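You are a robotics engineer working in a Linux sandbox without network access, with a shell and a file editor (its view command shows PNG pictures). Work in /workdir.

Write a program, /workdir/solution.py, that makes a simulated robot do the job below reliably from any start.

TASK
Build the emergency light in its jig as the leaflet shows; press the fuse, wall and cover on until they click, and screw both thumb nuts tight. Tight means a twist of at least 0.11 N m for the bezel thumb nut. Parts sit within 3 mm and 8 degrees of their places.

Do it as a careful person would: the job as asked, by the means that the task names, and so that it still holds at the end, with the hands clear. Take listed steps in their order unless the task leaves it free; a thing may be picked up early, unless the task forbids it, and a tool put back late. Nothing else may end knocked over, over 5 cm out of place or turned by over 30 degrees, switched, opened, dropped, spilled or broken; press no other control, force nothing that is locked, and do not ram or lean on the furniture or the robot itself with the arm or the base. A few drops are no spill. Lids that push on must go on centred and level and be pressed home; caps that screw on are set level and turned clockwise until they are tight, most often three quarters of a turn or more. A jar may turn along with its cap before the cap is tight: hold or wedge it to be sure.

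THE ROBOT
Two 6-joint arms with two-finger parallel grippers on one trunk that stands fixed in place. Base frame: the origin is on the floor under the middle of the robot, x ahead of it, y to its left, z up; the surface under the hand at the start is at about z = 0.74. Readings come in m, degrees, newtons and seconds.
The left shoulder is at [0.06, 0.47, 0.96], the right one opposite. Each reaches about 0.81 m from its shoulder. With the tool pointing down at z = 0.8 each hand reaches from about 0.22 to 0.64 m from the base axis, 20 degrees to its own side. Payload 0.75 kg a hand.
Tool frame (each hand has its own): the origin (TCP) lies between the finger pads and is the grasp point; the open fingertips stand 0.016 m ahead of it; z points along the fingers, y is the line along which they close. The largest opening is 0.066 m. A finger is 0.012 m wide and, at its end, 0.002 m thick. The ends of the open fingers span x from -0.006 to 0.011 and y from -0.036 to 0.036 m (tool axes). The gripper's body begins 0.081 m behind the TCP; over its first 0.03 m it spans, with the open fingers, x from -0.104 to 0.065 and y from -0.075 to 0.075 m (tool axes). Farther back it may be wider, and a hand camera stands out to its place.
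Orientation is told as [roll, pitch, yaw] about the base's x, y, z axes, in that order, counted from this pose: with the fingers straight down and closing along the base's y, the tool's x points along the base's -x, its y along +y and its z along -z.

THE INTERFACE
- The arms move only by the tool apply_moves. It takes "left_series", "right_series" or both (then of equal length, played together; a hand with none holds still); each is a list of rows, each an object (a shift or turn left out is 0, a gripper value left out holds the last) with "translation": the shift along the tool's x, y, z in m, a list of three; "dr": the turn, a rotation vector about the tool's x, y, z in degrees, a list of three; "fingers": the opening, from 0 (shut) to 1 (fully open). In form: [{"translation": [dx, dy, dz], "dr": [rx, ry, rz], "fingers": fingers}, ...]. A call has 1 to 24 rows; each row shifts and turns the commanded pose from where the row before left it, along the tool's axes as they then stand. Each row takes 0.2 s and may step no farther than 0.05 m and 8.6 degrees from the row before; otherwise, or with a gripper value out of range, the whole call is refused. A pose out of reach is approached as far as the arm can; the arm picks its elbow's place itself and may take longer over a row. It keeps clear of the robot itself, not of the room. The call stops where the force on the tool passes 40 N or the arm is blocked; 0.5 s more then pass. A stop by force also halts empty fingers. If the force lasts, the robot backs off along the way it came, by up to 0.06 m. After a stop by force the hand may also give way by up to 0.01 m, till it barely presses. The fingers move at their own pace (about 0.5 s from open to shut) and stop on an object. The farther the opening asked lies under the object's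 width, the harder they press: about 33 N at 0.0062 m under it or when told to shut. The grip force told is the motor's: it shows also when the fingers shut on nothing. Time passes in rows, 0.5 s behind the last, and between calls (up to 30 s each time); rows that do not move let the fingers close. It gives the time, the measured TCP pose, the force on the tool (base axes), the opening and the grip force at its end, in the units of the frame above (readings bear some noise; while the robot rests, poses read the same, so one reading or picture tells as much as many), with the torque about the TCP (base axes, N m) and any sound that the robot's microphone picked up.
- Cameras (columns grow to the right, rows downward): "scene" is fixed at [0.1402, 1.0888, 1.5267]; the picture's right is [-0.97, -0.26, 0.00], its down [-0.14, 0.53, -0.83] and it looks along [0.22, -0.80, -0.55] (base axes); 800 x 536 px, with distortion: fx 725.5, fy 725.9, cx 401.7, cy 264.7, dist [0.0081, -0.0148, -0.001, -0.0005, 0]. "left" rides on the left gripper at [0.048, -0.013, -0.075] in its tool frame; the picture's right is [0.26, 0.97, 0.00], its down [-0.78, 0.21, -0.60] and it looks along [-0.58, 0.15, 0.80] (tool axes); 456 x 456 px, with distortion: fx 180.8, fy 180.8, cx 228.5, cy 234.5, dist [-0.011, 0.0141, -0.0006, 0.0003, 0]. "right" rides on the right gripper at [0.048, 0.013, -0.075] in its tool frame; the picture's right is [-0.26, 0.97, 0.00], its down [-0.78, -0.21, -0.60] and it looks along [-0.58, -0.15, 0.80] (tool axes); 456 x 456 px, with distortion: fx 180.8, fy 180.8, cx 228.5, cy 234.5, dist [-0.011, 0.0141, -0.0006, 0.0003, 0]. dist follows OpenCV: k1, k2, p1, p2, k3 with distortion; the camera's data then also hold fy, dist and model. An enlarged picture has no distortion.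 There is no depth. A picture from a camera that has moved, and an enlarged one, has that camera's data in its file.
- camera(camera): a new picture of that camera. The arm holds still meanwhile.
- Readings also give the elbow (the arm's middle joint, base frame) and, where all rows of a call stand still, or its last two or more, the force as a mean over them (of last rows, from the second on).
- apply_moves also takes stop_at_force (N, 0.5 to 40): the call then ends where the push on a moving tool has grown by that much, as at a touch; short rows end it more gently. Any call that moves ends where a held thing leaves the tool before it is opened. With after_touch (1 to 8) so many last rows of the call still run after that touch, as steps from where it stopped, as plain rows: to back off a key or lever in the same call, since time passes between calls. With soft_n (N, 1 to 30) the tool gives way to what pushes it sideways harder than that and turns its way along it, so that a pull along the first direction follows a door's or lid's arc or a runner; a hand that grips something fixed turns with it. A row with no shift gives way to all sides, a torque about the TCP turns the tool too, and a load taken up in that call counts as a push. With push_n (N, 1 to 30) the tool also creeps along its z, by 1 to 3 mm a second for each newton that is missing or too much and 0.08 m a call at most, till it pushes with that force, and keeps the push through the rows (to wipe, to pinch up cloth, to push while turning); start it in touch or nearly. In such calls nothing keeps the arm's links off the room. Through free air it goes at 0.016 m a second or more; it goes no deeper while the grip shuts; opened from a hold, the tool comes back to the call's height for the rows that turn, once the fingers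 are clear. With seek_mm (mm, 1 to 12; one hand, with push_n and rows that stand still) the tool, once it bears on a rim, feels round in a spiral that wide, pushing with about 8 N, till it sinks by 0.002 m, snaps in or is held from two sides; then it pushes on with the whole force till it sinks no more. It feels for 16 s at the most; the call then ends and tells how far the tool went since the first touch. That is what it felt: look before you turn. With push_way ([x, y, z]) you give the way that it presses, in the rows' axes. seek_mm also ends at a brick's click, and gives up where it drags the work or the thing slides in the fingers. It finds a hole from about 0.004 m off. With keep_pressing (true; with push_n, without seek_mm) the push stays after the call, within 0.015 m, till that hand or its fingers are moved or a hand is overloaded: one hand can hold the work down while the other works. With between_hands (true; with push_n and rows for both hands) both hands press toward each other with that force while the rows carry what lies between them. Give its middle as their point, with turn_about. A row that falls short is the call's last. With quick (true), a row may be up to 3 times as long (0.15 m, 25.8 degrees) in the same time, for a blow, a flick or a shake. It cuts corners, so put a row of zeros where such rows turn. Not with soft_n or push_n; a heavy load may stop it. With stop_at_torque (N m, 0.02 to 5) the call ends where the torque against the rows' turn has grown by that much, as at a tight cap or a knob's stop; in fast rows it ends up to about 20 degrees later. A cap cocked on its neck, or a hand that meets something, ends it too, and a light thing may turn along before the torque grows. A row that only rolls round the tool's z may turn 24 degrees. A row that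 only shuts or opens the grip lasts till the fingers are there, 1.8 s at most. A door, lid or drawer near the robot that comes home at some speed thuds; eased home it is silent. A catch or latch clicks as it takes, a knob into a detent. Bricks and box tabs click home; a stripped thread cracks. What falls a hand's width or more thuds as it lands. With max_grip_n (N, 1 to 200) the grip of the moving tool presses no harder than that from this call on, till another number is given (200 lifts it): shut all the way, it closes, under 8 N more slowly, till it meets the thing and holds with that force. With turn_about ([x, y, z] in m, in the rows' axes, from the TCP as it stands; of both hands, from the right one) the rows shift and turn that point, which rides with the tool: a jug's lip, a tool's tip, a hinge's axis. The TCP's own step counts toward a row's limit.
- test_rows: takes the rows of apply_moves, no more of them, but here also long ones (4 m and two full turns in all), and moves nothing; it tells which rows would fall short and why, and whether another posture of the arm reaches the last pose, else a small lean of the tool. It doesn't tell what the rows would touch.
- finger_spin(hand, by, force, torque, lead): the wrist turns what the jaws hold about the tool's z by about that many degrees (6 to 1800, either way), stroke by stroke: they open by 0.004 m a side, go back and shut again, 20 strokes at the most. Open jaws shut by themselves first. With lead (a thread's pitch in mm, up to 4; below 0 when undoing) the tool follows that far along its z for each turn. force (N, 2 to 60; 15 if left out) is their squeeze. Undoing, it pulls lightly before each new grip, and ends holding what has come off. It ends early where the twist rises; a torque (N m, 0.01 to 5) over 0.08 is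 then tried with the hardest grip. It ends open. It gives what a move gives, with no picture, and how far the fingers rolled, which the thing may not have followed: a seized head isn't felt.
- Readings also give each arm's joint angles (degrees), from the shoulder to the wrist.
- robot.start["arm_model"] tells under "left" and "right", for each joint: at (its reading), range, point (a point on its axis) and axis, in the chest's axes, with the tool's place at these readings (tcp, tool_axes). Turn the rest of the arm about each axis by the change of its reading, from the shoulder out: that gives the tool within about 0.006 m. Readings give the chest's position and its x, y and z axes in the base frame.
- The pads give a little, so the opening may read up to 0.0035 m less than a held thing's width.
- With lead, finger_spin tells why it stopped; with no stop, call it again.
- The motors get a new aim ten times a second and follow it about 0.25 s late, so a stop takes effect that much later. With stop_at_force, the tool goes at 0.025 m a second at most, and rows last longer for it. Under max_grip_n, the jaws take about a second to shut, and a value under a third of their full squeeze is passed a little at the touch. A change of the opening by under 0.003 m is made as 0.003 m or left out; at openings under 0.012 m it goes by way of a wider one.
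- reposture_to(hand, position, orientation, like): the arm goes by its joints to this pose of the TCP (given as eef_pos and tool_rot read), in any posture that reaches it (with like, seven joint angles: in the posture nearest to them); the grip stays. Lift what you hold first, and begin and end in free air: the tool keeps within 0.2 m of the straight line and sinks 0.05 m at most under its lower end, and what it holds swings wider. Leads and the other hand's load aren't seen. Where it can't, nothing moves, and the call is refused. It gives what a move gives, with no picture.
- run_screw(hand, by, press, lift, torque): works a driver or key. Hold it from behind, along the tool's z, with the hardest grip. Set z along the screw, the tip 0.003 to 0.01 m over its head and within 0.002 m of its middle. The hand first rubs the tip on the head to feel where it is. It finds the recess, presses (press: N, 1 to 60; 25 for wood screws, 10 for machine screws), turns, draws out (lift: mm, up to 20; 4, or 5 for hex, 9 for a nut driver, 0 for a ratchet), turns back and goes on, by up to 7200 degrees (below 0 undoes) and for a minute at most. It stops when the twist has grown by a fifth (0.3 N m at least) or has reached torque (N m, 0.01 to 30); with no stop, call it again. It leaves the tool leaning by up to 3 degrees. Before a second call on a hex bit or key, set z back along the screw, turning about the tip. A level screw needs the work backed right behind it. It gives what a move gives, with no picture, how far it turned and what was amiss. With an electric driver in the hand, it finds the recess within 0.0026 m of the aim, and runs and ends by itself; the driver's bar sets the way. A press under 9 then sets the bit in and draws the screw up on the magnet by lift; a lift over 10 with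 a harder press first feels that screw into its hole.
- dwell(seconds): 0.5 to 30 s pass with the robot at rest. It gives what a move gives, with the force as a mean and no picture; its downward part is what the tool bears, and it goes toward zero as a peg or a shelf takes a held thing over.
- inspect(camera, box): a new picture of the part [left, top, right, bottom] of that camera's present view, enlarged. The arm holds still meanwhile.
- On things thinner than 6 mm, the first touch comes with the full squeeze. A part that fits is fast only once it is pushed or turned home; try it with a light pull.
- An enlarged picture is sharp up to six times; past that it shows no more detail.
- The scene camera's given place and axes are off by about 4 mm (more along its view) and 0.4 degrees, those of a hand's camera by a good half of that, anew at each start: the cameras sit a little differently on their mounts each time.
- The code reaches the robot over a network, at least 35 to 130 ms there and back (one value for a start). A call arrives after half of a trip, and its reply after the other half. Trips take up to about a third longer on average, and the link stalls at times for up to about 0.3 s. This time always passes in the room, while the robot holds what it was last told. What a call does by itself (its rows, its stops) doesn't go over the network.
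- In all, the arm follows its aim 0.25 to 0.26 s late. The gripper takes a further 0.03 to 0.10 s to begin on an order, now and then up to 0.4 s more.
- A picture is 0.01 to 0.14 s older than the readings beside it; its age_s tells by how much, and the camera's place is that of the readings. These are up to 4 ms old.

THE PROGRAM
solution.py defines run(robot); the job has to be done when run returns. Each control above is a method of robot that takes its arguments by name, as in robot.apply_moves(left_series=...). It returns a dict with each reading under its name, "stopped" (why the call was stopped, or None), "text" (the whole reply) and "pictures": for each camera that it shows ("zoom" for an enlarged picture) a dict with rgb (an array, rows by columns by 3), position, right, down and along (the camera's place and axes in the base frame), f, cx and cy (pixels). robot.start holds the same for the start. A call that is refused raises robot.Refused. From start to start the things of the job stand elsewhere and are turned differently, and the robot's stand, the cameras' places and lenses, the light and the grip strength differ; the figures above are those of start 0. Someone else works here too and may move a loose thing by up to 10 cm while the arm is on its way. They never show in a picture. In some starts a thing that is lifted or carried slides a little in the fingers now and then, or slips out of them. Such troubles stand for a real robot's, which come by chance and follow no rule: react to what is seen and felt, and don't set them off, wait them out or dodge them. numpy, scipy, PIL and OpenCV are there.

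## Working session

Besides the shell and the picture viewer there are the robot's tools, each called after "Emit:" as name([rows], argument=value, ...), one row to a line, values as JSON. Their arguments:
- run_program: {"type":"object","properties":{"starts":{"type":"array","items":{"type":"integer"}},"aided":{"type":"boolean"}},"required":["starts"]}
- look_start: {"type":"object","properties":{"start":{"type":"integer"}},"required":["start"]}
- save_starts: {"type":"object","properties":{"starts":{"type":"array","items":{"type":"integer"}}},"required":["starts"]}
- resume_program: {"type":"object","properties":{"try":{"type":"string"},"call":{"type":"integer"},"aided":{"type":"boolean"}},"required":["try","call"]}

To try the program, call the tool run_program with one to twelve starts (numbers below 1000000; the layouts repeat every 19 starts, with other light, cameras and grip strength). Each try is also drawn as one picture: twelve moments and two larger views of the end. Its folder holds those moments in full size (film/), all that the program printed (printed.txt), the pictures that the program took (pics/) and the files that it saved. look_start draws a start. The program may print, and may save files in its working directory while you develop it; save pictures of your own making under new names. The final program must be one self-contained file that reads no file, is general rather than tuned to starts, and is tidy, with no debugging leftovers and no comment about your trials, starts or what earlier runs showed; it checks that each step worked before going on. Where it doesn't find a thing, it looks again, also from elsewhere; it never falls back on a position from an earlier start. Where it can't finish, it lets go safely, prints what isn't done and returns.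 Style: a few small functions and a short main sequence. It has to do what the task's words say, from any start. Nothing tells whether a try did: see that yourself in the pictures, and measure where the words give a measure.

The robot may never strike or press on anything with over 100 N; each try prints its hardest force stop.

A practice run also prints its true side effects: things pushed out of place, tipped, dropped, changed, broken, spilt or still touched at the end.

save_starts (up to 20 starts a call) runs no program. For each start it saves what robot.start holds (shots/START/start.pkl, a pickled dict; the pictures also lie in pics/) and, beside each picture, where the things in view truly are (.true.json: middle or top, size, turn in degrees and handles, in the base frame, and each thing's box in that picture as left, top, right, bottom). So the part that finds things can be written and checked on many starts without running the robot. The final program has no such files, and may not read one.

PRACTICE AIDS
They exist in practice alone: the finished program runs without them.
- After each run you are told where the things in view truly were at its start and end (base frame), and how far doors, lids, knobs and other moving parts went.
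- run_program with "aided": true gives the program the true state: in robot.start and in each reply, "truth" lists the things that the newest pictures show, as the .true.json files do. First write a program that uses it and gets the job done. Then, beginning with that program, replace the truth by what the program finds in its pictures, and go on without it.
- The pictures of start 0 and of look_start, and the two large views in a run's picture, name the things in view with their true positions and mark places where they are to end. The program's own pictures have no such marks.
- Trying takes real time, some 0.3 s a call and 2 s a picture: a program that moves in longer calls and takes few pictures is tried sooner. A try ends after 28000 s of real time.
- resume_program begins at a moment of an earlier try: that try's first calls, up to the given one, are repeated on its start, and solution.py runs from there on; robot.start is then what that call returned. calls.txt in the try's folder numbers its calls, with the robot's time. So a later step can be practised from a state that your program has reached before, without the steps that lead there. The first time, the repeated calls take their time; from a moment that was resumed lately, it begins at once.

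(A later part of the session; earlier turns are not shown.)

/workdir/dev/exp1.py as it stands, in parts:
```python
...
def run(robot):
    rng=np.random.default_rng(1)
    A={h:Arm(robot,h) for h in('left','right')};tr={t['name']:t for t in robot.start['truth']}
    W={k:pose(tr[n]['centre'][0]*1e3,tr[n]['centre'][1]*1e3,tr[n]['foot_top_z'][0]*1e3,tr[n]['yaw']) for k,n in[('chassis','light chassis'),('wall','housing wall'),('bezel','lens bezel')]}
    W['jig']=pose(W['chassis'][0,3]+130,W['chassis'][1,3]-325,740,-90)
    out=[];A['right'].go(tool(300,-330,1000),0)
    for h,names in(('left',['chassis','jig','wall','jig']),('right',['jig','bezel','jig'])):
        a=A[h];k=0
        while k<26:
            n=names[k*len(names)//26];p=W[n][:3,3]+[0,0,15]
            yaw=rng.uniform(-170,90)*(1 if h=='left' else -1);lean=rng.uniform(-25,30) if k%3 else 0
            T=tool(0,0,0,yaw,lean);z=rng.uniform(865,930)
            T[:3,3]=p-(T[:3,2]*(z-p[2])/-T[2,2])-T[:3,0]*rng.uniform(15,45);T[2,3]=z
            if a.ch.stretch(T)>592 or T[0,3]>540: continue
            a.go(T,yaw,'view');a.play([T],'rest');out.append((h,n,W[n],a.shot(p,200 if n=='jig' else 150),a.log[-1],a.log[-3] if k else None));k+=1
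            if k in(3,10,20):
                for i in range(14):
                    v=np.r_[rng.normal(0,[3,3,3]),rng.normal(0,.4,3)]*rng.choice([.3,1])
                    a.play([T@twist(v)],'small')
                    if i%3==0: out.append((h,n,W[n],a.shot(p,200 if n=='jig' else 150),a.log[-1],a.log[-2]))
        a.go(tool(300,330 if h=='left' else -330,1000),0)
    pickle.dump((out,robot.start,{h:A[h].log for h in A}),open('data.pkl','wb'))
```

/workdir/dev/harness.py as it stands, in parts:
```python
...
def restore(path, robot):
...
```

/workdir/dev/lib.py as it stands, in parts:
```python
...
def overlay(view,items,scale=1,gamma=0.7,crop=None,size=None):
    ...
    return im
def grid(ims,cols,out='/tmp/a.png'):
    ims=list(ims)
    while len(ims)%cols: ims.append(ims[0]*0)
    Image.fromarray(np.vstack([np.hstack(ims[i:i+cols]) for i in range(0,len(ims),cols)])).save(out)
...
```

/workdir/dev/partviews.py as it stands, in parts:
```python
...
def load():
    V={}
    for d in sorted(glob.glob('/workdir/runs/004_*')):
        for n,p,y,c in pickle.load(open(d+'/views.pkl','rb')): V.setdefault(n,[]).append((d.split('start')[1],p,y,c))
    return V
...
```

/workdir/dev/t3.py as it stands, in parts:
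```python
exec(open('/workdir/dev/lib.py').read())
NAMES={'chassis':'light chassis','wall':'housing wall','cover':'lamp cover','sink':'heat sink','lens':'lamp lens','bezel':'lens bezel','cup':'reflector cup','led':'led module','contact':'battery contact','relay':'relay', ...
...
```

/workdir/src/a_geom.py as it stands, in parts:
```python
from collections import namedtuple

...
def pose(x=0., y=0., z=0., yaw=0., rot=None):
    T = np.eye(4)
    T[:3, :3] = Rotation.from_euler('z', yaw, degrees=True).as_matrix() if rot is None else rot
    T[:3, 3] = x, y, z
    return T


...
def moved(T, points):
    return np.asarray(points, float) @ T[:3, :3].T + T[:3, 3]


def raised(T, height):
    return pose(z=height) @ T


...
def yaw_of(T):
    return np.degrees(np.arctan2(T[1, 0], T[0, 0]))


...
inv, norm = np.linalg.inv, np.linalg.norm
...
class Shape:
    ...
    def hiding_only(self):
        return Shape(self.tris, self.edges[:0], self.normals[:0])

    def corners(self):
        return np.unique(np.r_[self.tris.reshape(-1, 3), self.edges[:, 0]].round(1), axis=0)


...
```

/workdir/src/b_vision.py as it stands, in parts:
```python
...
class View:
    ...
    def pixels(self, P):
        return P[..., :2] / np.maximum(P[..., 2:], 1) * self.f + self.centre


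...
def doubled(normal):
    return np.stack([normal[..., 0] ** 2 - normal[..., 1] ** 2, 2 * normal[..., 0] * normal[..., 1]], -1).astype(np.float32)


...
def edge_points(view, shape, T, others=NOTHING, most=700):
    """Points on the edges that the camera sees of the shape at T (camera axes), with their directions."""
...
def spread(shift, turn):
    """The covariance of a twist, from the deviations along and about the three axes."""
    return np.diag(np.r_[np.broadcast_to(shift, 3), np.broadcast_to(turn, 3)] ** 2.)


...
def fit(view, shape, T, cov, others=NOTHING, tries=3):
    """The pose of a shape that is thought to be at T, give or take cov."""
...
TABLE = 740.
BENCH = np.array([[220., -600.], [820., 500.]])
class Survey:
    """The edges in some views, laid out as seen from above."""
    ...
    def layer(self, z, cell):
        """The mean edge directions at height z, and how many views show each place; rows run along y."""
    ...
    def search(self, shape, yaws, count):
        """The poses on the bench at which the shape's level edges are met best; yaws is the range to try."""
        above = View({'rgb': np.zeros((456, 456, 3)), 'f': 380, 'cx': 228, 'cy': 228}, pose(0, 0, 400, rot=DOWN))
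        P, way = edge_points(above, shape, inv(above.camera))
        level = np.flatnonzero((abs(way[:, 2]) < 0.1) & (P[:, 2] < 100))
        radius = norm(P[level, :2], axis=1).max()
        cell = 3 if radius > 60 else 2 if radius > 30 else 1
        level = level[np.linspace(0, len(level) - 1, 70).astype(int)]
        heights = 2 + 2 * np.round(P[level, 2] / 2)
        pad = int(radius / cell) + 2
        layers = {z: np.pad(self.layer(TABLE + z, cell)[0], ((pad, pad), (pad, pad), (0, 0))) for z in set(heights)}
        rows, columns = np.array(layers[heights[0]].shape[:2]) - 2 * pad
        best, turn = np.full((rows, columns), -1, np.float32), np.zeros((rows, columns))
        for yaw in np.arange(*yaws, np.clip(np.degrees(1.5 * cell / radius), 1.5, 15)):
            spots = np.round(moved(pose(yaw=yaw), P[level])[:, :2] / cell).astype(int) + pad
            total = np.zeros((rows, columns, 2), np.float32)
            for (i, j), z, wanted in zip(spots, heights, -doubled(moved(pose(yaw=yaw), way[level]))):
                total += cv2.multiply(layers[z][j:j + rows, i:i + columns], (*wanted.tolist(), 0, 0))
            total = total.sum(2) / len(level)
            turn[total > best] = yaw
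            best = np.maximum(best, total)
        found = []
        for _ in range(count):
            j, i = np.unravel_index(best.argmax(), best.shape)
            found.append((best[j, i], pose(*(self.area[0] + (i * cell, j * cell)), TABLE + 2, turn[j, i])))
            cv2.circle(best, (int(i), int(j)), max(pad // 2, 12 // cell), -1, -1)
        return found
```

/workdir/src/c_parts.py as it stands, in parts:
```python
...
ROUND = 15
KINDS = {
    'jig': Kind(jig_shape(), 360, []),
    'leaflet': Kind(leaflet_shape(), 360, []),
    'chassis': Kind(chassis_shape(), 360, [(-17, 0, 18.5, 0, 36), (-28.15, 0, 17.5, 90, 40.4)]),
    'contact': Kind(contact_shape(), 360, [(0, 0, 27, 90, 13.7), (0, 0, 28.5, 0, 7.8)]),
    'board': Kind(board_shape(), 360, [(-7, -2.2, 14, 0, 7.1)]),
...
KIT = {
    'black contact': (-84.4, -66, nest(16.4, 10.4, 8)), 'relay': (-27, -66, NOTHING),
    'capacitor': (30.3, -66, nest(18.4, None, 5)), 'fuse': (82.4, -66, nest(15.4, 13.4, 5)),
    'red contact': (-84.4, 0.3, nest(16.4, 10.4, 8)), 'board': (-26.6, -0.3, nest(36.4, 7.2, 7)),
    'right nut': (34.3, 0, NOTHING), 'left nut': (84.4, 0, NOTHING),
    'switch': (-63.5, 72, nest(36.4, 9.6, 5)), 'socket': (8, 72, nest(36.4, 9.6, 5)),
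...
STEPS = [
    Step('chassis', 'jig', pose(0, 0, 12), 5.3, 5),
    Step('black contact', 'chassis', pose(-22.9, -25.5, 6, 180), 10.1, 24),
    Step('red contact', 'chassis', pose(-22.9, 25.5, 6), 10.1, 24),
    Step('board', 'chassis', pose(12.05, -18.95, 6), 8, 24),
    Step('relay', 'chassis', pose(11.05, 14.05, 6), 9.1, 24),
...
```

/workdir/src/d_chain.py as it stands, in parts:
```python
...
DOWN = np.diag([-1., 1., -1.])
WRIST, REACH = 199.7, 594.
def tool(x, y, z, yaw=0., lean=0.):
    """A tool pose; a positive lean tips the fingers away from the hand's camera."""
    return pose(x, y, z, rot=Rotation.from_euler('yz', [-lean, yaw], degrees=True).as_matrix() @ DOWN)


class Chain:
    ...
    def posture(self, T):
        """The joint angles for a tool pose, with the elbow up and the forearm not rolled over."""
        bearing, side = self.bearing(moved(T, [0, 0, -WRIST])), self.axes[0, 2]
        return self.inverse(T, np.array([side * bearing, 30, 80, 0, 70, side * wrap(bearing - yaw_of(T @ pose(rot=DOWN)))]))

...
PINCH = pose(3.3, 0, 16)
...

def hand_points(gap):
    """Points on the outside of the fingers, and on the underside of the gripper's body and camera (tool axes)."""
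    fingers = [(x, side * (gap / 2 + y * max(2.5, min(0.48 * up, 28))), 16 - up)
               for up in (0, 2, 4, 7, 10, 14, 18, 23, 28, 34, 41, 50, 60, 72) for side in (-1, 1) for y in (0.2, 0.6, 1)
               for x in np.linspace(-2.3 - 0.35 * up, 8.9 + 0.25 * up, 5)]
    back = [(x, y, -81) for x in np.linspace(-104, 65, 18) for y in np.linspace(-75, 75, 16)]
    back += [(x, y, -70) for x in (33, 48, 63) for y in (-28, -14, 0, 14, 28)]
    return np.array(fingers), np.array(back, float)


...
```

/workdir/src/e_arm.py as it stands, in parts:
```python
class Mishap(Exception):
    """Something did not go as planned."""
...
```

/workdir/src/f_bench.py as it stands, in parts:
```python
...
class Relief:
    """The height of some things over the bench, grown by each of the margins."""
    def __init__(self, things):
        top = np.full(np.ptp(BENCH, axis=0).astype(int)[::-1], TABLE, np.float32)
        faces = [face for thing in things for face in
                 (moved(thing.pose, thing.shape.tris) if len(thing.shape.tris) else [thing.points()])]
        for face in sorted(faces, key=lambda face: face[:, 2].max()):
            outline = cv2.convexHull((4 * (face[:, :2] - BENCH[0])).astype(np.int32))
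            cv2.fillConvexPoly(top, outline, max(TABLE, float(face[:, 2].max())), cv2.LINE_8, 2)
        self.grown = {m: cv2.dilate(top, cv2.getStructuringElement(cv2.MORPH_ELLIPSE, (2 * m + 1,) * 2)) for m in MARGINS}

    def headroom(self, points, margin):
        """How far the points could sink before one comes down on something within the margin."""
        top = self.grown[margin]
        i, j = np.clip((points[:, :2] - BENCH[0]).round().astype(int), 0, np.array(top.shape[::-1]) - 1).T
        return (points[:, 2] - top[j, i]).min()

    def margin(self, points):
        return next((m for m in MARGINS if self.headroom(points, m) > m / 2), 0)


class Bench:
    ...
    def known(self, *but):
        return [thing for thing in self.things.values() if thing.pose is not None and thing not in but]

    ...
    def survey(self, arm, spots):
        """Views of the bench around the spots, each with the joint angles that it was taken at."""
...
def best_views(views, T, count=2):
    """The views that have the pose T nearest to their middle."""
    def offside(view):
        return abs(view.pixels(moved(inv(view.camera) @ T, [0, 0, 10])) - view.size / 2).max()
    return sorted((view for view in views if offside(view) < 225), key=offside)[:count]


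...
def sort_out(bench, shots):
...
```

Emit:
run_program(starts=[0], aided=true)

```text
start 0: the program ran to its end; ended at 105 s after 92 calls; force stops 0; side effects: none; picture: runs/008_start0/film.png
truly, at the start (base frame, m): light chassis middle [0.346, 0.35, 0.759], turned -90.0 degrees; heat sink middle [0.335, 0.009, 0.75], turned -120.0 degrees; lamp lens middle [0.412, 0.204, 0.75], turned -90.0 degrees; reflector cup middle [0.49, 0.236, 0.756], turned -90.0 degrees; led module middle [0.639, 0.294, 0.748], turned 173.0 degrees; reflector cup middle [0.575, -0.04, 0.752], turned 43.0 degrees; led module middle [0.549, 0.195, 0.752], turned 0.0 degrees; lens bezel middle [0.538, -0.22, 0.75], turned -84.0 degrees; red battery contact middle [0.376, -0.154, 0.763], turned -84.0 degrees; black battery contact middle [0.308, -0.161, 0.763], turned -84.0 degrees; changeover relay middle [0.321, -0.217, 0.762], turned -84.0 degrees; charger board middle [0.384, -0.21, 0.757], turned -84.0 degrees; capacitor middle [0.327, -0.274, 0.757], turned -84.0 degrees; switch panel middle [0.46, -0.165, 0.761], turned -84.0 degrees; housing wall middle [0.454, 0.35, 0.772], turned -90.0 degrees; lamp cover middle [0.562, 0.35, 0.785], turned -90.0 degrees
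truly, at the end (base frame, m): light chassis middle [0.346, 0.35, 0.759], turned -90.0 degrees; heat sink middle [0.335, 0.009, 0.75], turned -120.0 degrees; lamp lens middle [0.412, 0.204, 0.75], turned -90.0 degrees; reflector cup middle [0.49, 0.236, 0.756], turned -90.0 degrees; led module middle [0.639, 0.294, 0.748], turned 173.0 degrees; reflector cup middle [0.575, -0.04, 0.752], turned 43.0 degrees; led module middle [0.549, 0.195, 0.752], turned 0.0 degrees; lens bezel middle [0.538, -0.22, 0.75], turned -84.0 degrees; red battery contact middle [0.376, -0.154, 0.763], turned -84.0 degrees; black battery contact middle [0.308, -0.161, 0.763], turned -84.0 degrees; changeover relay middle [0.321, -0.217, 0.762], turned -84.0 degrees; charger board middle [0.384, -0.21, 0.757], turned -84.0 degrees; capacitor middle [0.327, -0.274, 0.757], turned -84.0 degrees; switch panel middle [0.46, -0.165, 0.761], turned -84.0 degrees; housing wall middle [0.454, 0.35, 0.772], turned -90.0 degrees; lamp cover middle [0.562, 0.35, 0.785], turned -90.0 degrees
END calls 92 clock 104.4 real 102 cpu 54
```

```bash
cd /workdir; grep -v "fit#" runs/008_start0/log.txt | cut -c1-330 | grep -v "^ " | tail -62
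```

```text
[5 7] jig [0.59, 0.7, 0.38, 0.43]
[9 12] calibrate [array([ 0.  ,  0.19, -0.08,  0.47, -1.81,  0.09])] [0 1 0]
[11 13] calibrate [array([-0.  ,  0.49, -0.38,  0.02, -2.23,  1.19])] [0 1 1 0]
[13 15] calibrate [array([-0.  ,  0.43, -0.34,  0.26, -2.13,  0.94])] [0 1 1 0 0]
[15 18] calibrate [array([-0.  ,  0.51, -0.49,  0.41, -1.98,  0.76])] [1 1 1 0 1 1]
[18 23] calibrate [array([-0.  ,  0.54, -0.47,  0.32, -2.19,  0.88])] [1 1 2 1 3 1 1]
[22 29] calibrate [array([ 0.  ,  0.55, -0.51,  0.34, -2.16,  0.73])] [1 1 2 1 3 2 1 1]
[26 35] calibrate [array([-0.  ,  0.41, -0.3 ,  0.34, -2.1 ,  0.67])] [1 1 2 2 4 1 1 1 1]
[30 42] jig [0.66, 0.73, 0.42, 0.44]
[34 47] calibrate [array([ 0.97,  0.4 , -0.29,  0.34, -2.1 ,  0.66]), array([-0.45, -0.27, -0.08,  0.3 ,  0.93, -0.58])] [1 1 2 2 4 1 1 1 1 0 3 1]
[36 48] calibrate [array([ 0.32,  0.39, -0.27,  0.34, -2.1 ,  0.63]), array([-0.39,  0.13, -0.4 ,  0.23,  0.1 , -1.28])] [1 1 2 2 4 1 1 1 1 2 1 3 1]
[38 50] calibrate [array([ 0.32,  0.4 , -0.29,  0.34, -2.1 ,  0.66]), array([-0.38,  0.22, -0.56,  0.17,  0.21, -1.28])] [1 1 2 2 4 1 1 1 1 2 2 2 3 1]
[41 54] calibrate [array([ 0.25,  0.44, -0.35,  0.35, -2.11,  0.76]), array([-0.39,  0.12, -0.37,  0.24,  0.05, -1.6 ])] [1 1 2 2 3 1 2 1 2 3 1 2 1 3 2]
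[45 60] calibrate [array([ 0.23,  0.41, -0.3 ,  0.34, -2.1 ,  0.68]), array([-0.43,  0.05, -0.15,  0.34, -0.21, -1.59])] [1 1 2 2 4 1 1 1 2 3 1 3 2 2 3 1]
[49 66] calibrate [array([ 0.18,  0.4 , -0.29,  0.34, -2.1 ,  0.66]), array([-0.43,  0.12, -0.26,  0.33, -0.2 , -1.58])] [1 1 2 2 4 1 1 1 1 3 1 3 2 2 0 3 1]
[53 71] calibrate [array([ 0.17,  0.39, -0.27,  0.34, -2.1 ,  0.64]), array([-0.42,  0.12, -0.26,  0.31, -0.23, -1.54])] [1 1 2 2 4 1 1 1 1 3 1 3 3 2 0 1 3 1]
[92 104] CHECKPOINT shots call 92
[92 104] locate chassis [(0.64, 0.6, 354.0, 348.0, 744.0), (0.35, 0.29, 580.0, 363.0, 742.0), (0.28, 0.28, 361.0, 393.0, 742.0)]
[92 104] locate wall [(0.72, 0.56, 460.0, 348.0, 744.0), (0.52, 0.4, 569.0, 341.0, 742.0), (0.33, 0.31, 364.0, -330.0, 742.0)]
[92 104] locate cover [(0.66, 0.56, 568.0, 346.0, 745.0), (0.26, 0.26, 349.0, 399.0, 742.0), (0.3, 0.25, 340.0, 6.0, 742.0)]
[92 104] kit [(0.5, 739), (0.58, 688), (0.54, 520)] [ 392.61 -238.8   742.3 ] -84.82042535547808
[92 104] calibrate [array([ 0.24,  0.58, -0.56,  0.28, -2.18,  1.02]), array([-0.54,  0.03, -0.13,  0.28, -0.2 , -1.89])] [ 1  1  3  3  2  1  2  0  0  1  0  4 14  2  3  3  2  3  2  4  1  2  0  0  2  2  2  2  0  1  0  0  1  0  0  0  0  0  3  1]
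[92 104] leaflet [(0.69, -25.0, 170.0, -93), (0.54, -268.0, 138.0, -90), (0.53, -130.0, 175.0, -93), (0.5, 80.0, 165.0, -93), (0.48, 188.0, 99.0, -84), (0.47, -376.0, 137.0, -90), (0.45, 308.0, 112.0, -84), (0.32, -165.0, 46.0, -92), (0.3, -156.0, -59.0, -89), (0.28, 413.0, 122.0, -84), (0.25, 23.0, 74.0, -81), (0.23, 102.0, -36
[92 104] locate sink [(0.75, 0.62, 341.0, 7.0, 740.0), (0.39, 0.32, 320.0, -28.0, 742.0), (0.42, 0.3, 348.0, -21.0, 742.0)]
[92 104] locate bezel [(0.72, 0.33, 542.0, -223.0, 743.0), (0.29, 0.26, 598.0, 384.0, 742.0), (0.33, 0.26, 325.0, 381.0, 742.0)]
[92 104] locate left cup [(0.73, 0.66, 498.0, 233.0, 742.0), (0.76, 0.52, 581.0, -43.0, 739.0), (0.29, 0.3, 315.0, -355.0, 742.0)]
[92 104] locate right cup [(0.76, 0.52, 581.0, -43.0, 739.0), (0.29, 0.3, 315.0, -355.0, 742.0), (0.26, 0.3, 559.0, 190.0, 742.0)]
[92 104] locate left led [(0.73, 0.79, 556.0, 192.0, 740.0), (0.69, 0.7, 647.0, 291.0, 737.0), (0.34, 0.36, 317.0, 410.0, 742.0)]
[92 104] locate right led [(0.69, 0.7, 647.0, 291.0, 737.0), (0.34, 0.36, 317.0, 410.0, 742.0), (0.33, 0.36, 721.0, -396.0, 742.0)]
[92 104] locate lens [(0.42, 0.33, 283.0, 380.0, 744.0), (0.48, 0.32, 283.0, 342.0, 744.0), (0.48, 0.32, 283.0, 313.0, 744.0)]
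[92 104] CHECKPOINT stock call 92
[92 104] jig (array([479.65,  16.77, 740.  ]), -90)
[92 104] leaflet (array([649.65,  40.77, 740.  ]), -93)
[92 104] nests (array([ 392.61, -238.8 ,  744.  ]), -85)
[92 104] chassis (array([354.08, 346.73, 744.  ]), -90)
[92 104] black contact (array([ 318.47, -162.13,  744.  ]), -85)
[92 104] red contact (array([ 385.92, -155.36,  744.  ]), -85)
[92 104] board (array([ 389.91, -212.33,  744.  ]), -85)
[92 104] relay (array([ 324.84, -218.62,  744.  ]), -85)
[92 104] fuse (array([ 335.17, -327.33,  744.  ]), -85)
[92 104] capacitor (array([ 330.44, -275.57,  744.  ]), -85)
[92 104] wall (array([462.02, 346.95, 744.  ]), -90)
[92 104] socket (array([ 465.48, -240.38,  744.  ]), -84)
[92 104] switch (array([ 458.58, -168.77,  744.  ]), -84)
[92 104] cover (array([569.66, 345.83, 744.  ]), -90)
[92 104] sink (array([341.05,   6.95, 739.66]), 59)
[92 104] left led (array([556.34, 191.85, 739.62]), 1)
[92 104] right led (array([646.68, 290.82, 736.81]), 1)
[92 104] left cup (array([497.61, 233.1 , 742.49]), 0)
[92 104] right cup (array([580.79, -43.48, 738.6 ]), 0)
[92 104] lens (array([282.77, 313.47, 744.1 ]), 90)
[92 104] bezel (array([ 542.33, -223.46,  743.15]), 96)
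[92 104] left nut (array([ 401.24, -323.02,  744.  ]), -85)
[92 104] right nut (array([ 396.43, -273.22,  744.  ]), -84)
```

```bash
cd /workdir; cat > dev/lib2.py <<'E'
import os,glob
os.makedirs('/tmp/w',exist_ok=True);os.chdir('/tmp/w')
for f in sorted(glob.glob('/workdir/src/*.py')): exec(compile(open(f).read(),f,'exec'))
exec(open('/workdir/dev/harness.py').read())
exec('\n'.join(open('/workdir/dev/lib.py').read().split('\n')[2:]))
QUIET=False
def log(*a):
    if not QUIET: print(*a)
def record(*a): pass
def checkpoint(*a): pass
def fitpic(run,k,size=300,gamma=.7,dots=True):
    d=pickle.load(open(glob.glob(f'/workdir/runs/{run}/fits/%04d.pkl'%k)[0],'rb'));im=(255*(cv2.imdecode(d['jpg'],1)/255.)**gamma).astype(np.uint8)
    s=size/456;im=cv2.resize(im,(size,size),interpolation=cv2.INTER_AREA if s<1 else cv2.INTER_CUBIC)
    if dots:
        for u in (d['uv']+.5)*s-.5: cv2.circle(im,(int(u[0]*16),int(u[1]*16)),9,(255,0,255),-1,cv2.LINE_AA,4)
    cv2.putText(im,'%d %s %.2f'%(k,d['name'],d['match']),(3,12),0,.42,(255,255,0));return im
E
cat > /tmp/v.py <<'E'
exec(open('/workdir/dev/lib2.py').read())
b,shots,tr=restore('/workdir/runs/008_start0/ck_shots.pkl',None)
V=[s[0] for s in shots];T=pose(420,201,744,-90);ims=[]
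for v in best_views(V,T,3):
    f=fit(v,KINDS['lens'].shape,T,spread([3,3,1],[.3,.3,2]));print(f.match,f.pose[:3,3])
    ims+=[overlay(v,[(KINDS['lens'].shape,inv(v.camera)@f.pose)],crop=1.4,size=330,gamma=1)]
    ims+=[overlay(v,[(KINDS['lens'].shape.hiding_only()+KINDS['lens'].shape,inv(v.camera)@f.pose)],crop=1.4,size=330,gamma=1)]
    P,w=edge_points(v,KINDS['lens'].shape,inv(v.camera)@f.pose);uv=v.pixels(moved(inv(v.camera)@f.pose,P));c=(uv.min(0)+uv.max(0))/2;h=np.ptp(uv,axis=0).max()*.7
    ims[-1]=cv2.warpAffine(v.rgb,np.array([[165/h,0,-(c[0]-h)*165/h],[0,165/h,-(c[1]-h)*165/h]]),(330,330),flags=2)
grid(ims,2)
S=Survey(V);L,n=S.layer(750,1);im=np.uint8(np.clip(norm(L,axis=2)*400,0,255));im=np.dstack([im,im,np.maximum(im,np.uint8(n<.5)*150)]).transpose(1,0,2)[::-1,::-1]
a=np.array(Image.open('/tmp/a.png'));H=max(len(a),len(im));Image.fromarray(np.hstack([np.pad(x,((0,H-len(x)),(0,0),(0,0))) for x in(a,im)])).save('/tmp/a.png')
E
export OMP_NUM_THREADS=1 OPENBLAS_NUM_THREADS=1; python /tmp/v.py
```

```text
0.5983357208380116 [418.26 203.42 741.6 ]
0.6518069739976405 [416.58 200.84 742.74]
0.5164018838112496 [418.62 201.51 744.44]
```

View /tmp/a.png

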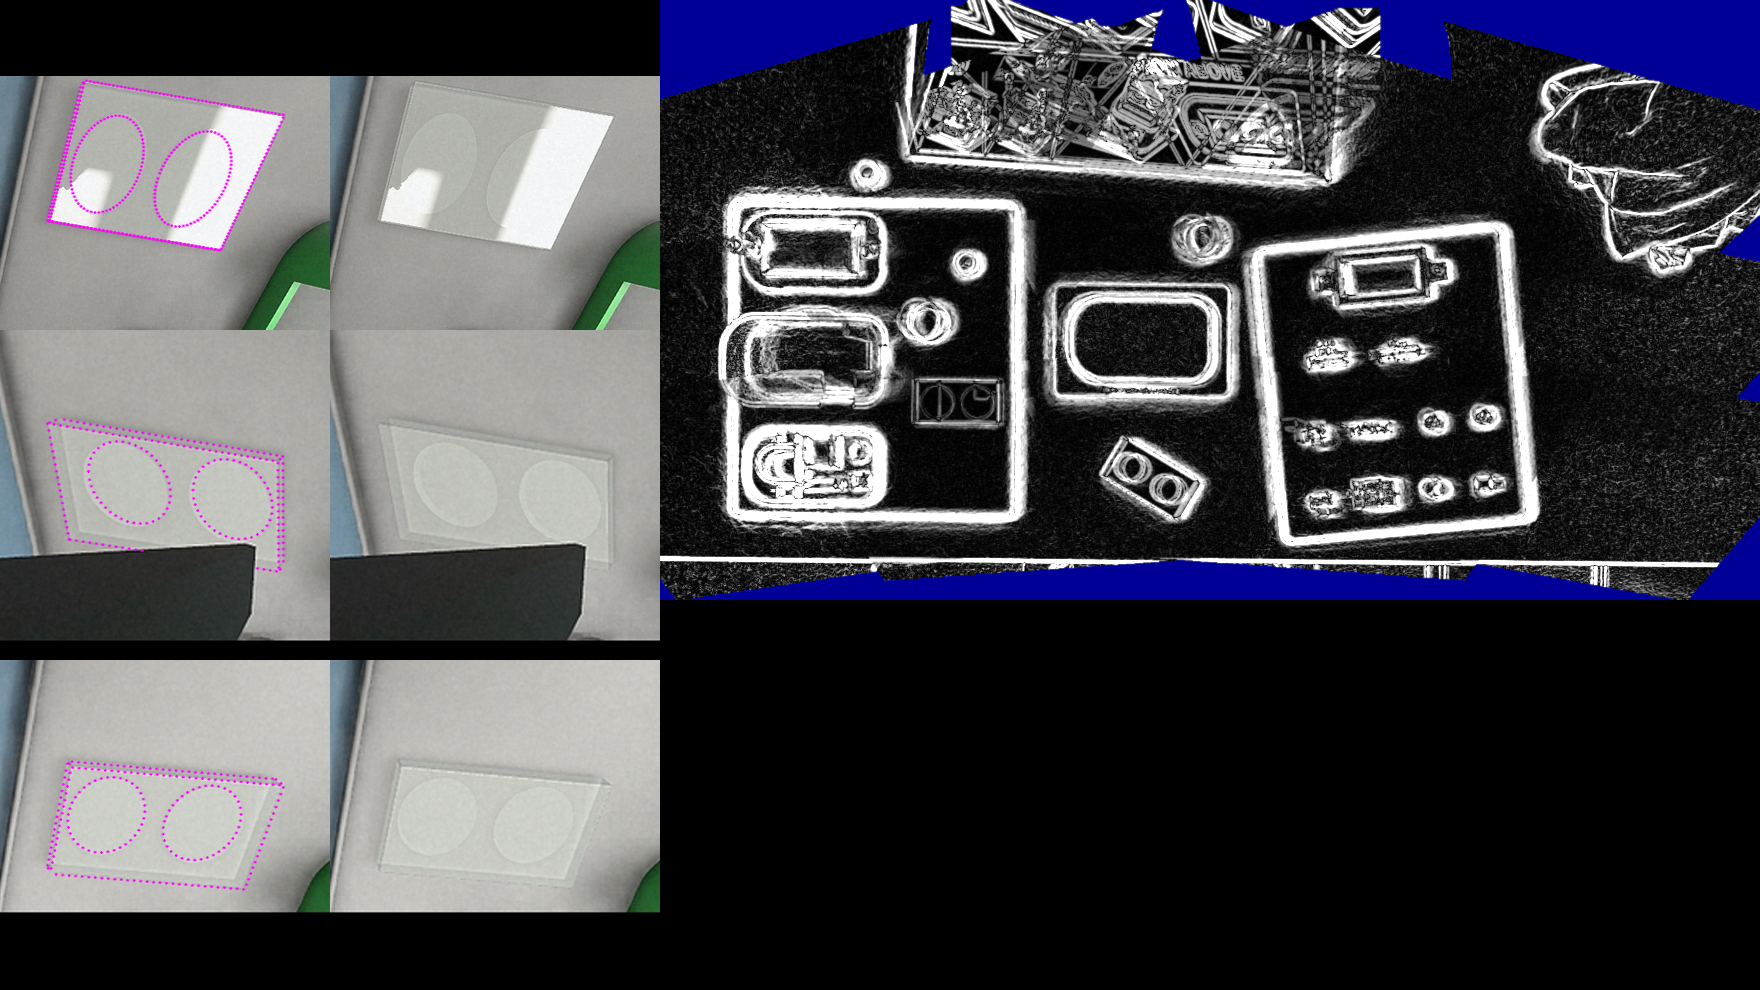

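```bash
cd /workdir; python - <<'E'
p='src/b_vision.py';s=open(p).read()
a=s.index("        best, turn = np.full((rows");b=s.index("        found = []")
s=s[:a]+'''        P, way, lengthwise = P[level], way[level], abs(way[level, 0]) > abs(way[level, 1])
        _, sides, counts = np.unique(2 * lengthwise + (np.where(lengthwise, P[:, 1], P[:, 0]) > 0), False, True, True)
        best, turn = np.full((rows, columns), -1, np.float32), np.zeros((rows, columns))
        for yaw in np.arange(*yaws, np.clip(np.degrees(1.5 * cell / radius), 1.5, 15)):
            spots = np.round(moved(pose(yaw=yaw), P)[:, :2] / cell).astype(int) + pad
            met = np.zeros((len(counts), rows, columns, 2), np.float32)
            for (i, j), z, side, wanted in zip(spots, heights, sides, -doubled(moved(pose(yaw=yaw), way))):
                met[side] += cv2.multiply(layers[z][j:j + rows, i:i + columns], (*(wanted / counts[side]).tolist(), 0, 0))
            met = met[..., 0] + met[..., 1]
            score = 0.7 * met.min(0) + 0.3 * met.mean(0)
            turn[score > best] = yaw
            best = np.maximum(best, score)
'''+s[b:]
s=s.replace('''"""The poses on the bench at which the shape's level edges are met best; yaws is the range to try."""''','''"""The poses at which the shape's level edges are met best on all its sides; yaws is the range to try."""''')
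open(p,'w').write(s)
E
cat > /tmp/v.py <<'E'
exec(open('/workdir/dev/lib2.py').read())
b,shots,tr=restore(sys.argv[1],None);t0=time.time()
sort_out(b,shots);print(time.time()-t0)
E
export OMP_NUM_THREADS=1 OPENBLAS_NUM_THREADS=1; python /tmp/v.py /workdir/runs/008_start0/ck_shots.pkl | cut -c1-250
```

```text
locate chassis [(0.64, 0.56, 354.0, 348.0, 744.0), (0.27, 0.21, 331.0, 390.0, 742.0), (0.28, 0.2, 355.0, 309.0, 742.0)]
locate wall [(0.72, 0.52, 460.0, 348.0, 744.0), (0.53, 0.28, 569.0, 341.0, 743.0), (0.27, 0.14, 589.0, 369.0, 742.0)]
locate cover [(0.66, 0.49, 568.0, 346.0, 745.0), (0.29, 0.22, 340.0, 6.0, 742.0), (0.25, 0.16, 532.0, -228.0, 742.0)]
kit [(0.5, 735), (0.57, 688), (0.55, 521)] [ 392.58 -238.7   742.44] -84.8038014727453
calibrate [array([ 0.24,  0.58, -0.56,  0.28, -2.18,  1.02]), array([-0.54,  0.04, -0.13,  0.28, -0.2 , -1.89])] [ 1  1  3  3  2  1  2  0  0  1  0  4 14  2  3  3  2  3  2  4  1  2  0  0  2  2  2  2  0  1  0  0  1  0  0  0  0  0  3  1]
leaflet [(0.69, -25.0, 170.0, -93), (0.54, -268.0, 138.0, -90), (0.53, -130.0, 175.0, -93), (0.5, 80.0, 165.0, -93), (0.48, 188.0, 99.0, -84), (0.47, -376.0, 137.0, -90), (0.45, 308.0, 112.0, -84), (0.32, -165.0, 46.0, -92), (0.3, -156.0, -59.0, -89)
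locate sink [(0.75, 0.57, 341.0, 7.0, 740.0), (0.33, 0.19, 320.0, -24.0, 742.0), (0.38, 0.18, 370.0, 22.0, 742.0)]
locate bezel [(0.71, 0.27, 542.0, -223.0, 743.0), (0.25, 0.1, 577.0, -57.0, 742.0), (0.26, 0.09, 511.0, 222.0, 742.0)]
locate left cup [(0.73, 0.58, 498.0, 233.0, 742.0), (0.75, 0.5, 581.0, -43.0, 739.0), (0.27, 0.24, 560.0, -503.0, 742.0)]
locate right cup [(0.75, 0.5, 581.0, -43.0, 739.0), (0.27, 0.24, 560.0, -503.0, 742.0), (0.27, 0.2, 556.0, 191.0, 742.0)]
locate left led [(0.73, 0.78, 556.0, 192.0, 740.0), (0.69, 0.66, 647.0, 291.0, 737.0), (0.27, 0.27, 559.0, -499.0, 742.0)]
locate right led [(0.69, 0.66, 647.0, 291.0, 737.0), (0.27, 0.27, 559.0, -499.0, 742.0), (0.25, 0.25, 641.0, -421.0, 742.0)]
locate lens [(0.68, 0.21, 420.0, 200.0, 741.0), (0.22, 0.1, 568.0, -484.0, 742.0), (0.35, 0.09, 706.0, -394.0, 742.0)]
36.528754472732544
```

```bash
cd /workdir; cat > src/g_plan.py <<'E'


# ---------------------------------------------------------------- choosing arm and grasp

Grasp = namedtuple('Grasp', 'tool width lean')
Move = namedtuple('Move', 'cost arm grasp ends')
NO_MOVE = Move(np.inf, None, None, ())


def opening_for(grasp):
    return max(grasp.width + 8, 13)


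def grasps(thing):
    """The tool poses (part's axes) that hold the part and keep it off the gripper's body and camera."""
    for x, y, z, turn, width in thing.kind.holds:
        for flip in (0,) if thing.kind.period == ROUND else (0, 180):
            for lean in range(-30, 51, 5):
                G = tool(x, y, z + 5 * np.sin(np.radians(abs(lean))), turn + flip, lean) @ inv(PINCH)
                P = moved(inv(G), thing.corners)
                if P[:, 2].min() > -76 and norm(P - (48, 0, -75), axis=1).min() > 24:
                    yield Grasp(G, width, lean)


def strain(arm, T, opening, rise, relief):
    """How awkward it is for the arm to come down to T from that much higher."""
    stretch = max(arm.chain.stretch(T), arm.chain.stretch(raised(T, rise)))
    if stretch > REACH:
        return np.inf
    fingers, back = (relief.margin(moved(T, points)) for points in hand_points(opening))
    if not fingers or back < 4:
        return np.inf
    q = arm.chain.posture(T)
    spare = min(abs(q[:, None] - arm.chain.limits)[[0, 1, 3, 4, 5]].min(), q[4] - 10, 110 - abs(q[3]))
    if spare < 10 or (q < arm.chain.limits[:, 0]).any() or (q > arm.chain.limits[:, 1]).any():
        return np.inf
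    return max(stretch - 565, 0) / 15 + 5 / fingers ** 1.5 + 3 * (back < 8) + (q[5] / 130) ** 2


def extended(moves, thing, T, rise, relief, only_best=False):
    """The moves, cheapest first, each with one more end: the part at T or turned so that it looks the same."""
    found = [NO_MOVE]
    for move in moves:
        if move.cost >= (min(m.cost for m in found) if only_best else np.inf):
            break
        ends = [T @ pose(yaw=turn) for turn in range(0, 360, thing.kind.period)]
        costs = [strain(move.arm, end @ move.grasp.tool, opening_for(move.grasp), rise, relief) for end in ends]
        found.append(move._replace(cost=move.cost + min(costs), ends=move.ends + (ends[np.argmin(costs)],)))
    return sorted(found, key=lambda move: move.cost)


def free_places(bench, thing):
    """Bare places between the arms where the part could be put down, those nearest to both first."""
    views = bench.survey(bench.arms[0], [(350, 70)]) + bench.survey(bench.arms[1], [(350, -70)])
    room = Survey([view for view, _, _ in views]).room()
    low, high = thing.corners.min(0), thing.corners.max(0)
    foot = np.mgrid[low[0]:high[0]:9j, low[1]:high[1]:5j, 0:1].reshape(3, -1).T
    shoulders = np.array([arm.chain.shoulder[:2] for arm in bench.arms])
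    for x, y in sorted(np.mgrid[280:480:12, -200:201:12].reshape(2, -1).T, key=lambda p: norm(p - shoulders, axis=1).max()):
        for yaw in range(0, thing.kind.period, 30):
            P = moved(pose(x, y, 0, yaw), foot)
            if P[:, 0].min() > 275 and room[tuple((P[:, :2] - BENCH[0]).astype(int).T[::-1])].min() > 12:
                yield pose(x, y, TABLE + 2, yaw)


def plan(bench, thing, seat, rise):
    """The next move of a part: straight to its seat, or to a place where the other arm takes it over."""
    relief = Relief(bench.known(thing))
    moves = sorted((Move(((grasp.lean - 10) / 20) ** 2, arm, grasp, ()) for arm in bench.arms for grasp in grasps(thing)),
                   key=lambda move: move.cost)
    seating = extended(moves, thing, seat, rise + 10, relief)
    direct = extended(seating, thing, thing.pose, 20, relief, True)[0]
    best, price = direct._replace(ends=direct.ends[::-1]), direct.cost - 10
    if price > seating[0].cost:
        fetching = extended(moves, thing, thing.pose, 20, relief)
        for place in islice(free_places(bench, thing), 0, 240, 5):
            first, second = (extended(leg, thing, place, 20, relief, True)[0] for leg in (fetching, seating))
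            if first.cost + second.cost < price:
                best, price = first, first.cost + second.cost
    if best.arm is None:
        raise Mishap(f'no arm can bring the {thing.name} to its place')
    log('PLAN', thing.name, best.arm.side, 'cost %.1f' % best.cost, 'direct %.1f' % direct.cost, 'lean', best.grasp.lean,  #DEV
        'grasp', (best.grasp.tool @ PINCH)[:3, 3], round(yaw_of(best.grasp.tool @ pose(rot=DOWN))), 'to', best.ends[1][:3, 3], round(yaw_of(best.ends[1])),  #DEV
        'stretch', [round(best.arm.chain.stretch(e @ best.grasp.tool)) for e in best.ends],  #DEV
        'room', [[relief.margin(moved(e @ best.grasp.tool, p)) for p in hand_points(opening_for(best.grasp))] for e in best.ends])  #DEV
    return best
E
sed -i 's/^from collections import namedtuple/from collections import namedtuple\nfrom functools import lru_cache\nfrom itertools import islice/' src/a_geom.py
sed -i 's/^def hand_points(gap):/@lru_cache(64)\ndef hand_points(gap):/' src/d_chain.py
sed -i 's/TABLE, np.float32)$/TABLE - 3, np.float32)/; s/max(TABLE, float(face\[:, 2\].max()))/float(face[:, 2].max())/' src/f_bench.py
cat > dev/t5.py <<'E'
exec(open('/workdir/dev/lib2.py').read())
L=pickle.load(open('/workdir/dev/layouts.pkl','rb'))
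NAMES={'light chassis':['chassis'],'housing wall':['wall'],'lamp cover':['cover'],'heat sink':['sink'],'lamp lens':['lens'],'lens bezel':['bezel'],'reflector cup':['left cup','right cup'],'led module':['left led','right led']}
QUIET=True
def free_places(bench,thing):
    r=Relief(bench.known(thing));low, high = thing.corners.min(0), thing.corners.max(0)
    foot = np.mgrid[low[0]:high[0]:9j, low[1]:high[1]:5j, 0:1].reshape(3, -1).T
    shoulders = np.array([arm.chain.shoulder[:2] for arm in bench.arms])
    for x, y in sorted(np.mgrid[280:480:12, -200:201:12].reshape(2, -1).T, key=lambda p: norm(p - shoulders, axis=1).max()):
        for yaw in range(0, thing.kind.period, 30):
            P = moved(pose(x, y, 740, yaw), foot)
            if P[:, 0].min() > 275 and r.headroom(P,8)>0: yield pose(x, y, TABLE + 2, yaw)
for s in map(int,sys.argv[1].split(',')):
    b,_,_=restore('/workdir/runs/008_start0/ck_stock.pkl',None);T=b.things;t0=time.time()
    for t in T.values(): t.pose=None
    left={k:list(v) for k,v in NAMES.items()}
    for t in L[s]['things']:
        P=pose(t['centre'][0]*1e3,t['centre'][1]*1e3,t['foot_top_z'][0]*1e3,t['yaw'])
        if left.get(t['name']): T[left[t['name']].pop(0)].pose=P
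        if 'relay' in t['name']:
            T['nests'].pose=P@pose(27,66)
            for n,(x,y,_) in KIT.items(): T[n].pose=T['nests'].pose@pose(x,y)
    for n,dx in(('wall',108),('cover',216)):
        if T[n].pose is None: T[n].pose=pose(dx)@T['chassis'].pose
    j=L[s]['jig'];T['jig'].pose=pose(j[0],j[1],740,j[2]);T['leaflet'].pose=T['jig'].pose@pose(0,180)
    out=[]
    for st in STEPS:
        t=T[st.part];seat=T[st.base].pose@st.seat
        if t.pose is None: t.pose=pose(*(T['chassis'].pose[:2,3]+(100,-140)),744)
        txt=st.part.replace('left ','l').replace('right ','r')[:4]+':'
        for k in range(2):
            try: m=plan(b,t,seat,st.drop)
            except Mishap: txt+='FAIL';break
            txt+='%s%d(%.0f)'%(m.arm.side[0].upper(),m.grasp.lean,m.cost);t.pose=m.ends[1]
            if norm((t.pose-seat)[:3,3])<1: break
            txt+='>'
        t.pose=seat;out.append(txt)
    print(s,' '.join(out),'%.0fs'%(time.time()-t0),flush=True)
E
export OMP_NUM_THREADS=1 OPENBLAS_NUM_THREADS=1; (timeout 550 python dev/t5.py 0,1,2,3,4,5,6,7,8,9 > /tmp/o0.txt 2>&1 &) ; timeout 550 python dev/t5.py 10,11,12,13,14,15,16,17,18 > /tmp/o8.txt 2>&1; sleep 10; cat /tmp/o0.txt /tmp/o8.txt
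```

```text
0 chas:L15(1) blac:R30(3) red :L50(5) boar:R20(2) rela:R30(3) fuse:R10(2) capa:R15(1) wall:L15(1) sock:R15(2) swit:R15(1) cove:L15(2) sink:L15(3) lled:L15(2) rled:L20(2) lcup:L15(1) rcup:R35(3) lens:L25(2) beze:R30(3) lnut:R35(4) rnut:R15(1) 7s
1 chas:L20(2) blac:R30(3) red :R10(1)>L25(2) boar:R25(2) rela:R30(3) fuse:R15(2) capa:R15(1) wall:L15(1) sock:R15(2) swit:R15(2) cove:L20(2) sink:L15(3) lled:L20(2) rled:L25(3) lcup:L20(1) rcup:L30(2) lens:L30(3) beze:R30(3) lnut:R40(4) rnut:R15(1) 7s
2 chas:L15(1) blac:R10(2) red :R20(1) boar:R10(1) rela:R10(1) fuse:R5(1) capa:R5(1) wall:L15(1) sock:R5(2) swit:R5(1) cove:L15(2) sink:L15(2) lled:L15(2) rled:L20(3) lcup:L15(1) rcup:R10(0) lens:L25(2) beze:R15(1) lnut:R25(2) rnut:R10(0) 7s
3 chas:L10(1) blac:R20(2) red :R30(2) boar:R15(1) rela:R20(2) fuse:R5(1) capa:R10(1) wall:L10(1) sock:R5(2) swit:R10(1) cove:L15(2) sink:L15(1) lled:L15(2) rled:L20(2) lcup:L15(1) rcup:L20(2) lens:R25(1) beze:R20(2) lnut:R30(3) rnut:R10(0) 6s
4 chas:L15(1) blac:R10(2) red :R20(1) boar:R5(1) rela:R10(1) fuse:R5(1) capa:R5(1) wall:L15(1) sock:R5(2) swit:R5(1) cove:L15(2) sink:L15(2) lled:L25(3) rled:L25(3) lcup:L15(1) rcup:L25(2) lens:FAIL beze:R10(1) lnut:R25(2) rnut:R5(1) 10s
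5 chas:L15(1) blac:R30(3) red :R10(1)>L20(1) boar:R25(2) rela:R30(3) fuse:R15(2) capa:R15(1) wall:L15(1) sock:R15(2) swit:R15(2) cove:L15(2) sink:R30(4) lled:L15(2) rled:L20(2) lcup:L15(1) rcup:L45(8) lens:L25(2) beze:R30(3) lnut:R40(4) rnut:R15(1) 6s
6 chas:L5(1)>R10(1) blac:R5(2) red :R5(1) boar:R5(1) rela:R5(1) fuse:R5(1) capa:R5(1) wall:L30(4) sock:R5(2) swit:R5(1) cove:L45(6) sink:R30(3) lled:L35(4) rled:L35(4) lcup:L25(3) rcup:L35(6) lens:L45(7) beze:R20(4) lnut:R10(1) rnut:R5(1) 7s
7 chas:L30(3) blac:R20(2) red :R30(2) boar:R10(1) rela:R20(2) fuse:R5(1) capa:R5(1) wall:L25(3) sock:R5(1) swit:R5(1) cove:L30(3) sink:L-30(9) lled:L30(3) rled:L30(3) lcup:L25(1) rcup:FAIL lens:R20(1) beze:R20(2) lnut:R30(2) rnut:R10(0) 10s
8 chas:L30(3) blac:R10(1)>L20(1) red :R10(1)>L30(3) boar:FAIL rela:FAIL fuse:R35(4) capa:R35(4) wall:L25(2) sock:R35(4) swit:R35(3) cove:L30(3) sink:L30(5) lled:L25(3) rled:L30(3) lcup:L25(1) rcup:FAIL lens:L30(4) beze:R15(1)>L30(4) lnut:R50(6) rnut:R30(2) 14s
9 chas:L25(3) blac:R20(2) red :R30(3) boar:R10(1) rela:R20(2) fuse:R5(1) capa:R10(1) wall:L25(2) sock:R5(1) swit:R5(1) cove:L30(3) sink:FAIL lled:L35(4) rled:L30(3) lcup:L25(1) rcup:R15(1) lens:L35(4) beze:R20(2) lnut:R30(2) rnut:R10(0) 6s
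10 chas:L5(1) blac:R20(2) red :R30(3) boar:R15(1) rela:R20(2) fuse:R5(1) capa:R10(1) wall:L5(1) sock:R5(2) swit:R10(1) cove:L15(2) sink:L10(1) lled:L0(2) rled:L15(2) lcup:L10(0) rcup:FAIL lens:L15(1) beze:R20(2) lnut:R30(3) rnut:R10(0) 9s
11 chas:L10(1) blac:R10(2) red :R20(1) boar:R10(1) rela:R10(1) fuse:R5(1) capa:R5(1) wall:L10(1) sock:R5(1) swit:R5(1) cove:L15(1) sink:L15(1) lled:L15(2) rled:L20(2) lcup:L15(1) rcup:R10(0) lens:L20(1) beze:R10(1) lnut:R20(2) rnut:R5(1) 7s
12 chas:L15(1) blac:R10(2) red :R20(1) boar:R10(1) rela:R10(1) fuse:R5(1) capa:R5(1) wall:L15(1) sock:R5(1) swit:R5(1) cove:L15(2) sink:L15(2) lled:L15(2) rled:L25(3) lcup:L15(1) rcup:L25(2) lens:R15(1) beze:R10(1) lnut:R20(2) rnut:R10(0) 6s
13 chas:FAIL blac:R5(2) red :R20(1) boar:R10(1) rela:R10(1) fuse:R5(1) capa:R5(1) wall:L35(4) sock:R5(1) swit:R5(1) cove:L40(5) sink:R20(3) lled:L35(4) rled:L40(5) lcup:L35(3) rcup:R10(1) lens:L40(6) beze:R10(1) lnut:R20(1) rnut:R10(0) 6s
14 chas:L5(1) blac:R25(3) red :R30(3) boar:R15(1) rela:R20(2) fuse:R5(1) capa:R10(1) wall:L5(1) sock:R5(2) swit:R10(1) cove:L15(2) sink:L10(1) lled:L10(2) rled:L15(2) lcup:L10(0) rcup:L45(8) lens:L15(1) beze:R25(2) lnut:R35(3) rnut:R10(1) 9s
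15 chas:L5(1) blac:R30(3) red :R35(4) boar:R20(2) rela:R25(3) fuse:R10(2) capa:R15(1) wall:L5(1) sock:R15(2) swit:R15(1) cove:FAIL sink:FAIL lled:FAIL rled:FAIL lcup:L15(1) rcup:FAIL lens:R50(7) beze:R30(3) lnut:R40(4) rnut:R15(1) 20s
16 chas:L45(5) blac:R5(2) red :R5(1) boar:R10(2) rela:R5(1) fuse:R0(2) capa:R5(1) wall:L35(4) sock:R5(1) swit:R5(1) cove:L40(4) sink:R10(1) lled:L35(4) rled:L45(6) lcup:R35(2) rcup:R10(1) lens:FAIL beze:FAIL lnut:R5(1) rnut:R5(1) 12s
17 chas:L5(1)>R15(1) blac:R5(2) red :R15(1) boar:R10(1) rela:R5(1) fuse:R5(1) capa:R10(1) wall:L10(1)>R10(1) sock:R5(6) swit:R-5(2) cove:L15(1)>R15(1) sink:R10(1) lled:L10(0)>R0(2) rled:L35(2)>R0(1) lcup:L10(0)>R10(0) rcup:L10(0)>R10(1) lens:L5(1)>R10(1) beze:FAIL lnut:R15(1) rnut:R10(0) 43s
18 chas:L5(1) blac:R35(4) red :R10(1)>L15(1) boar:R25(3) rela:R35(4) fuse:R15(2) capa:R20(2) wall:L5(1) sock:R20(2) swit:R20(2) cove:L15(2) sink:L10(1) lled:L10(2) rled:L15(2) lcup:L10(0) rcup:FAIL lens:L20(1) beze:R35(4) lnut:R40(5) rnut:R20(1) 8s
```

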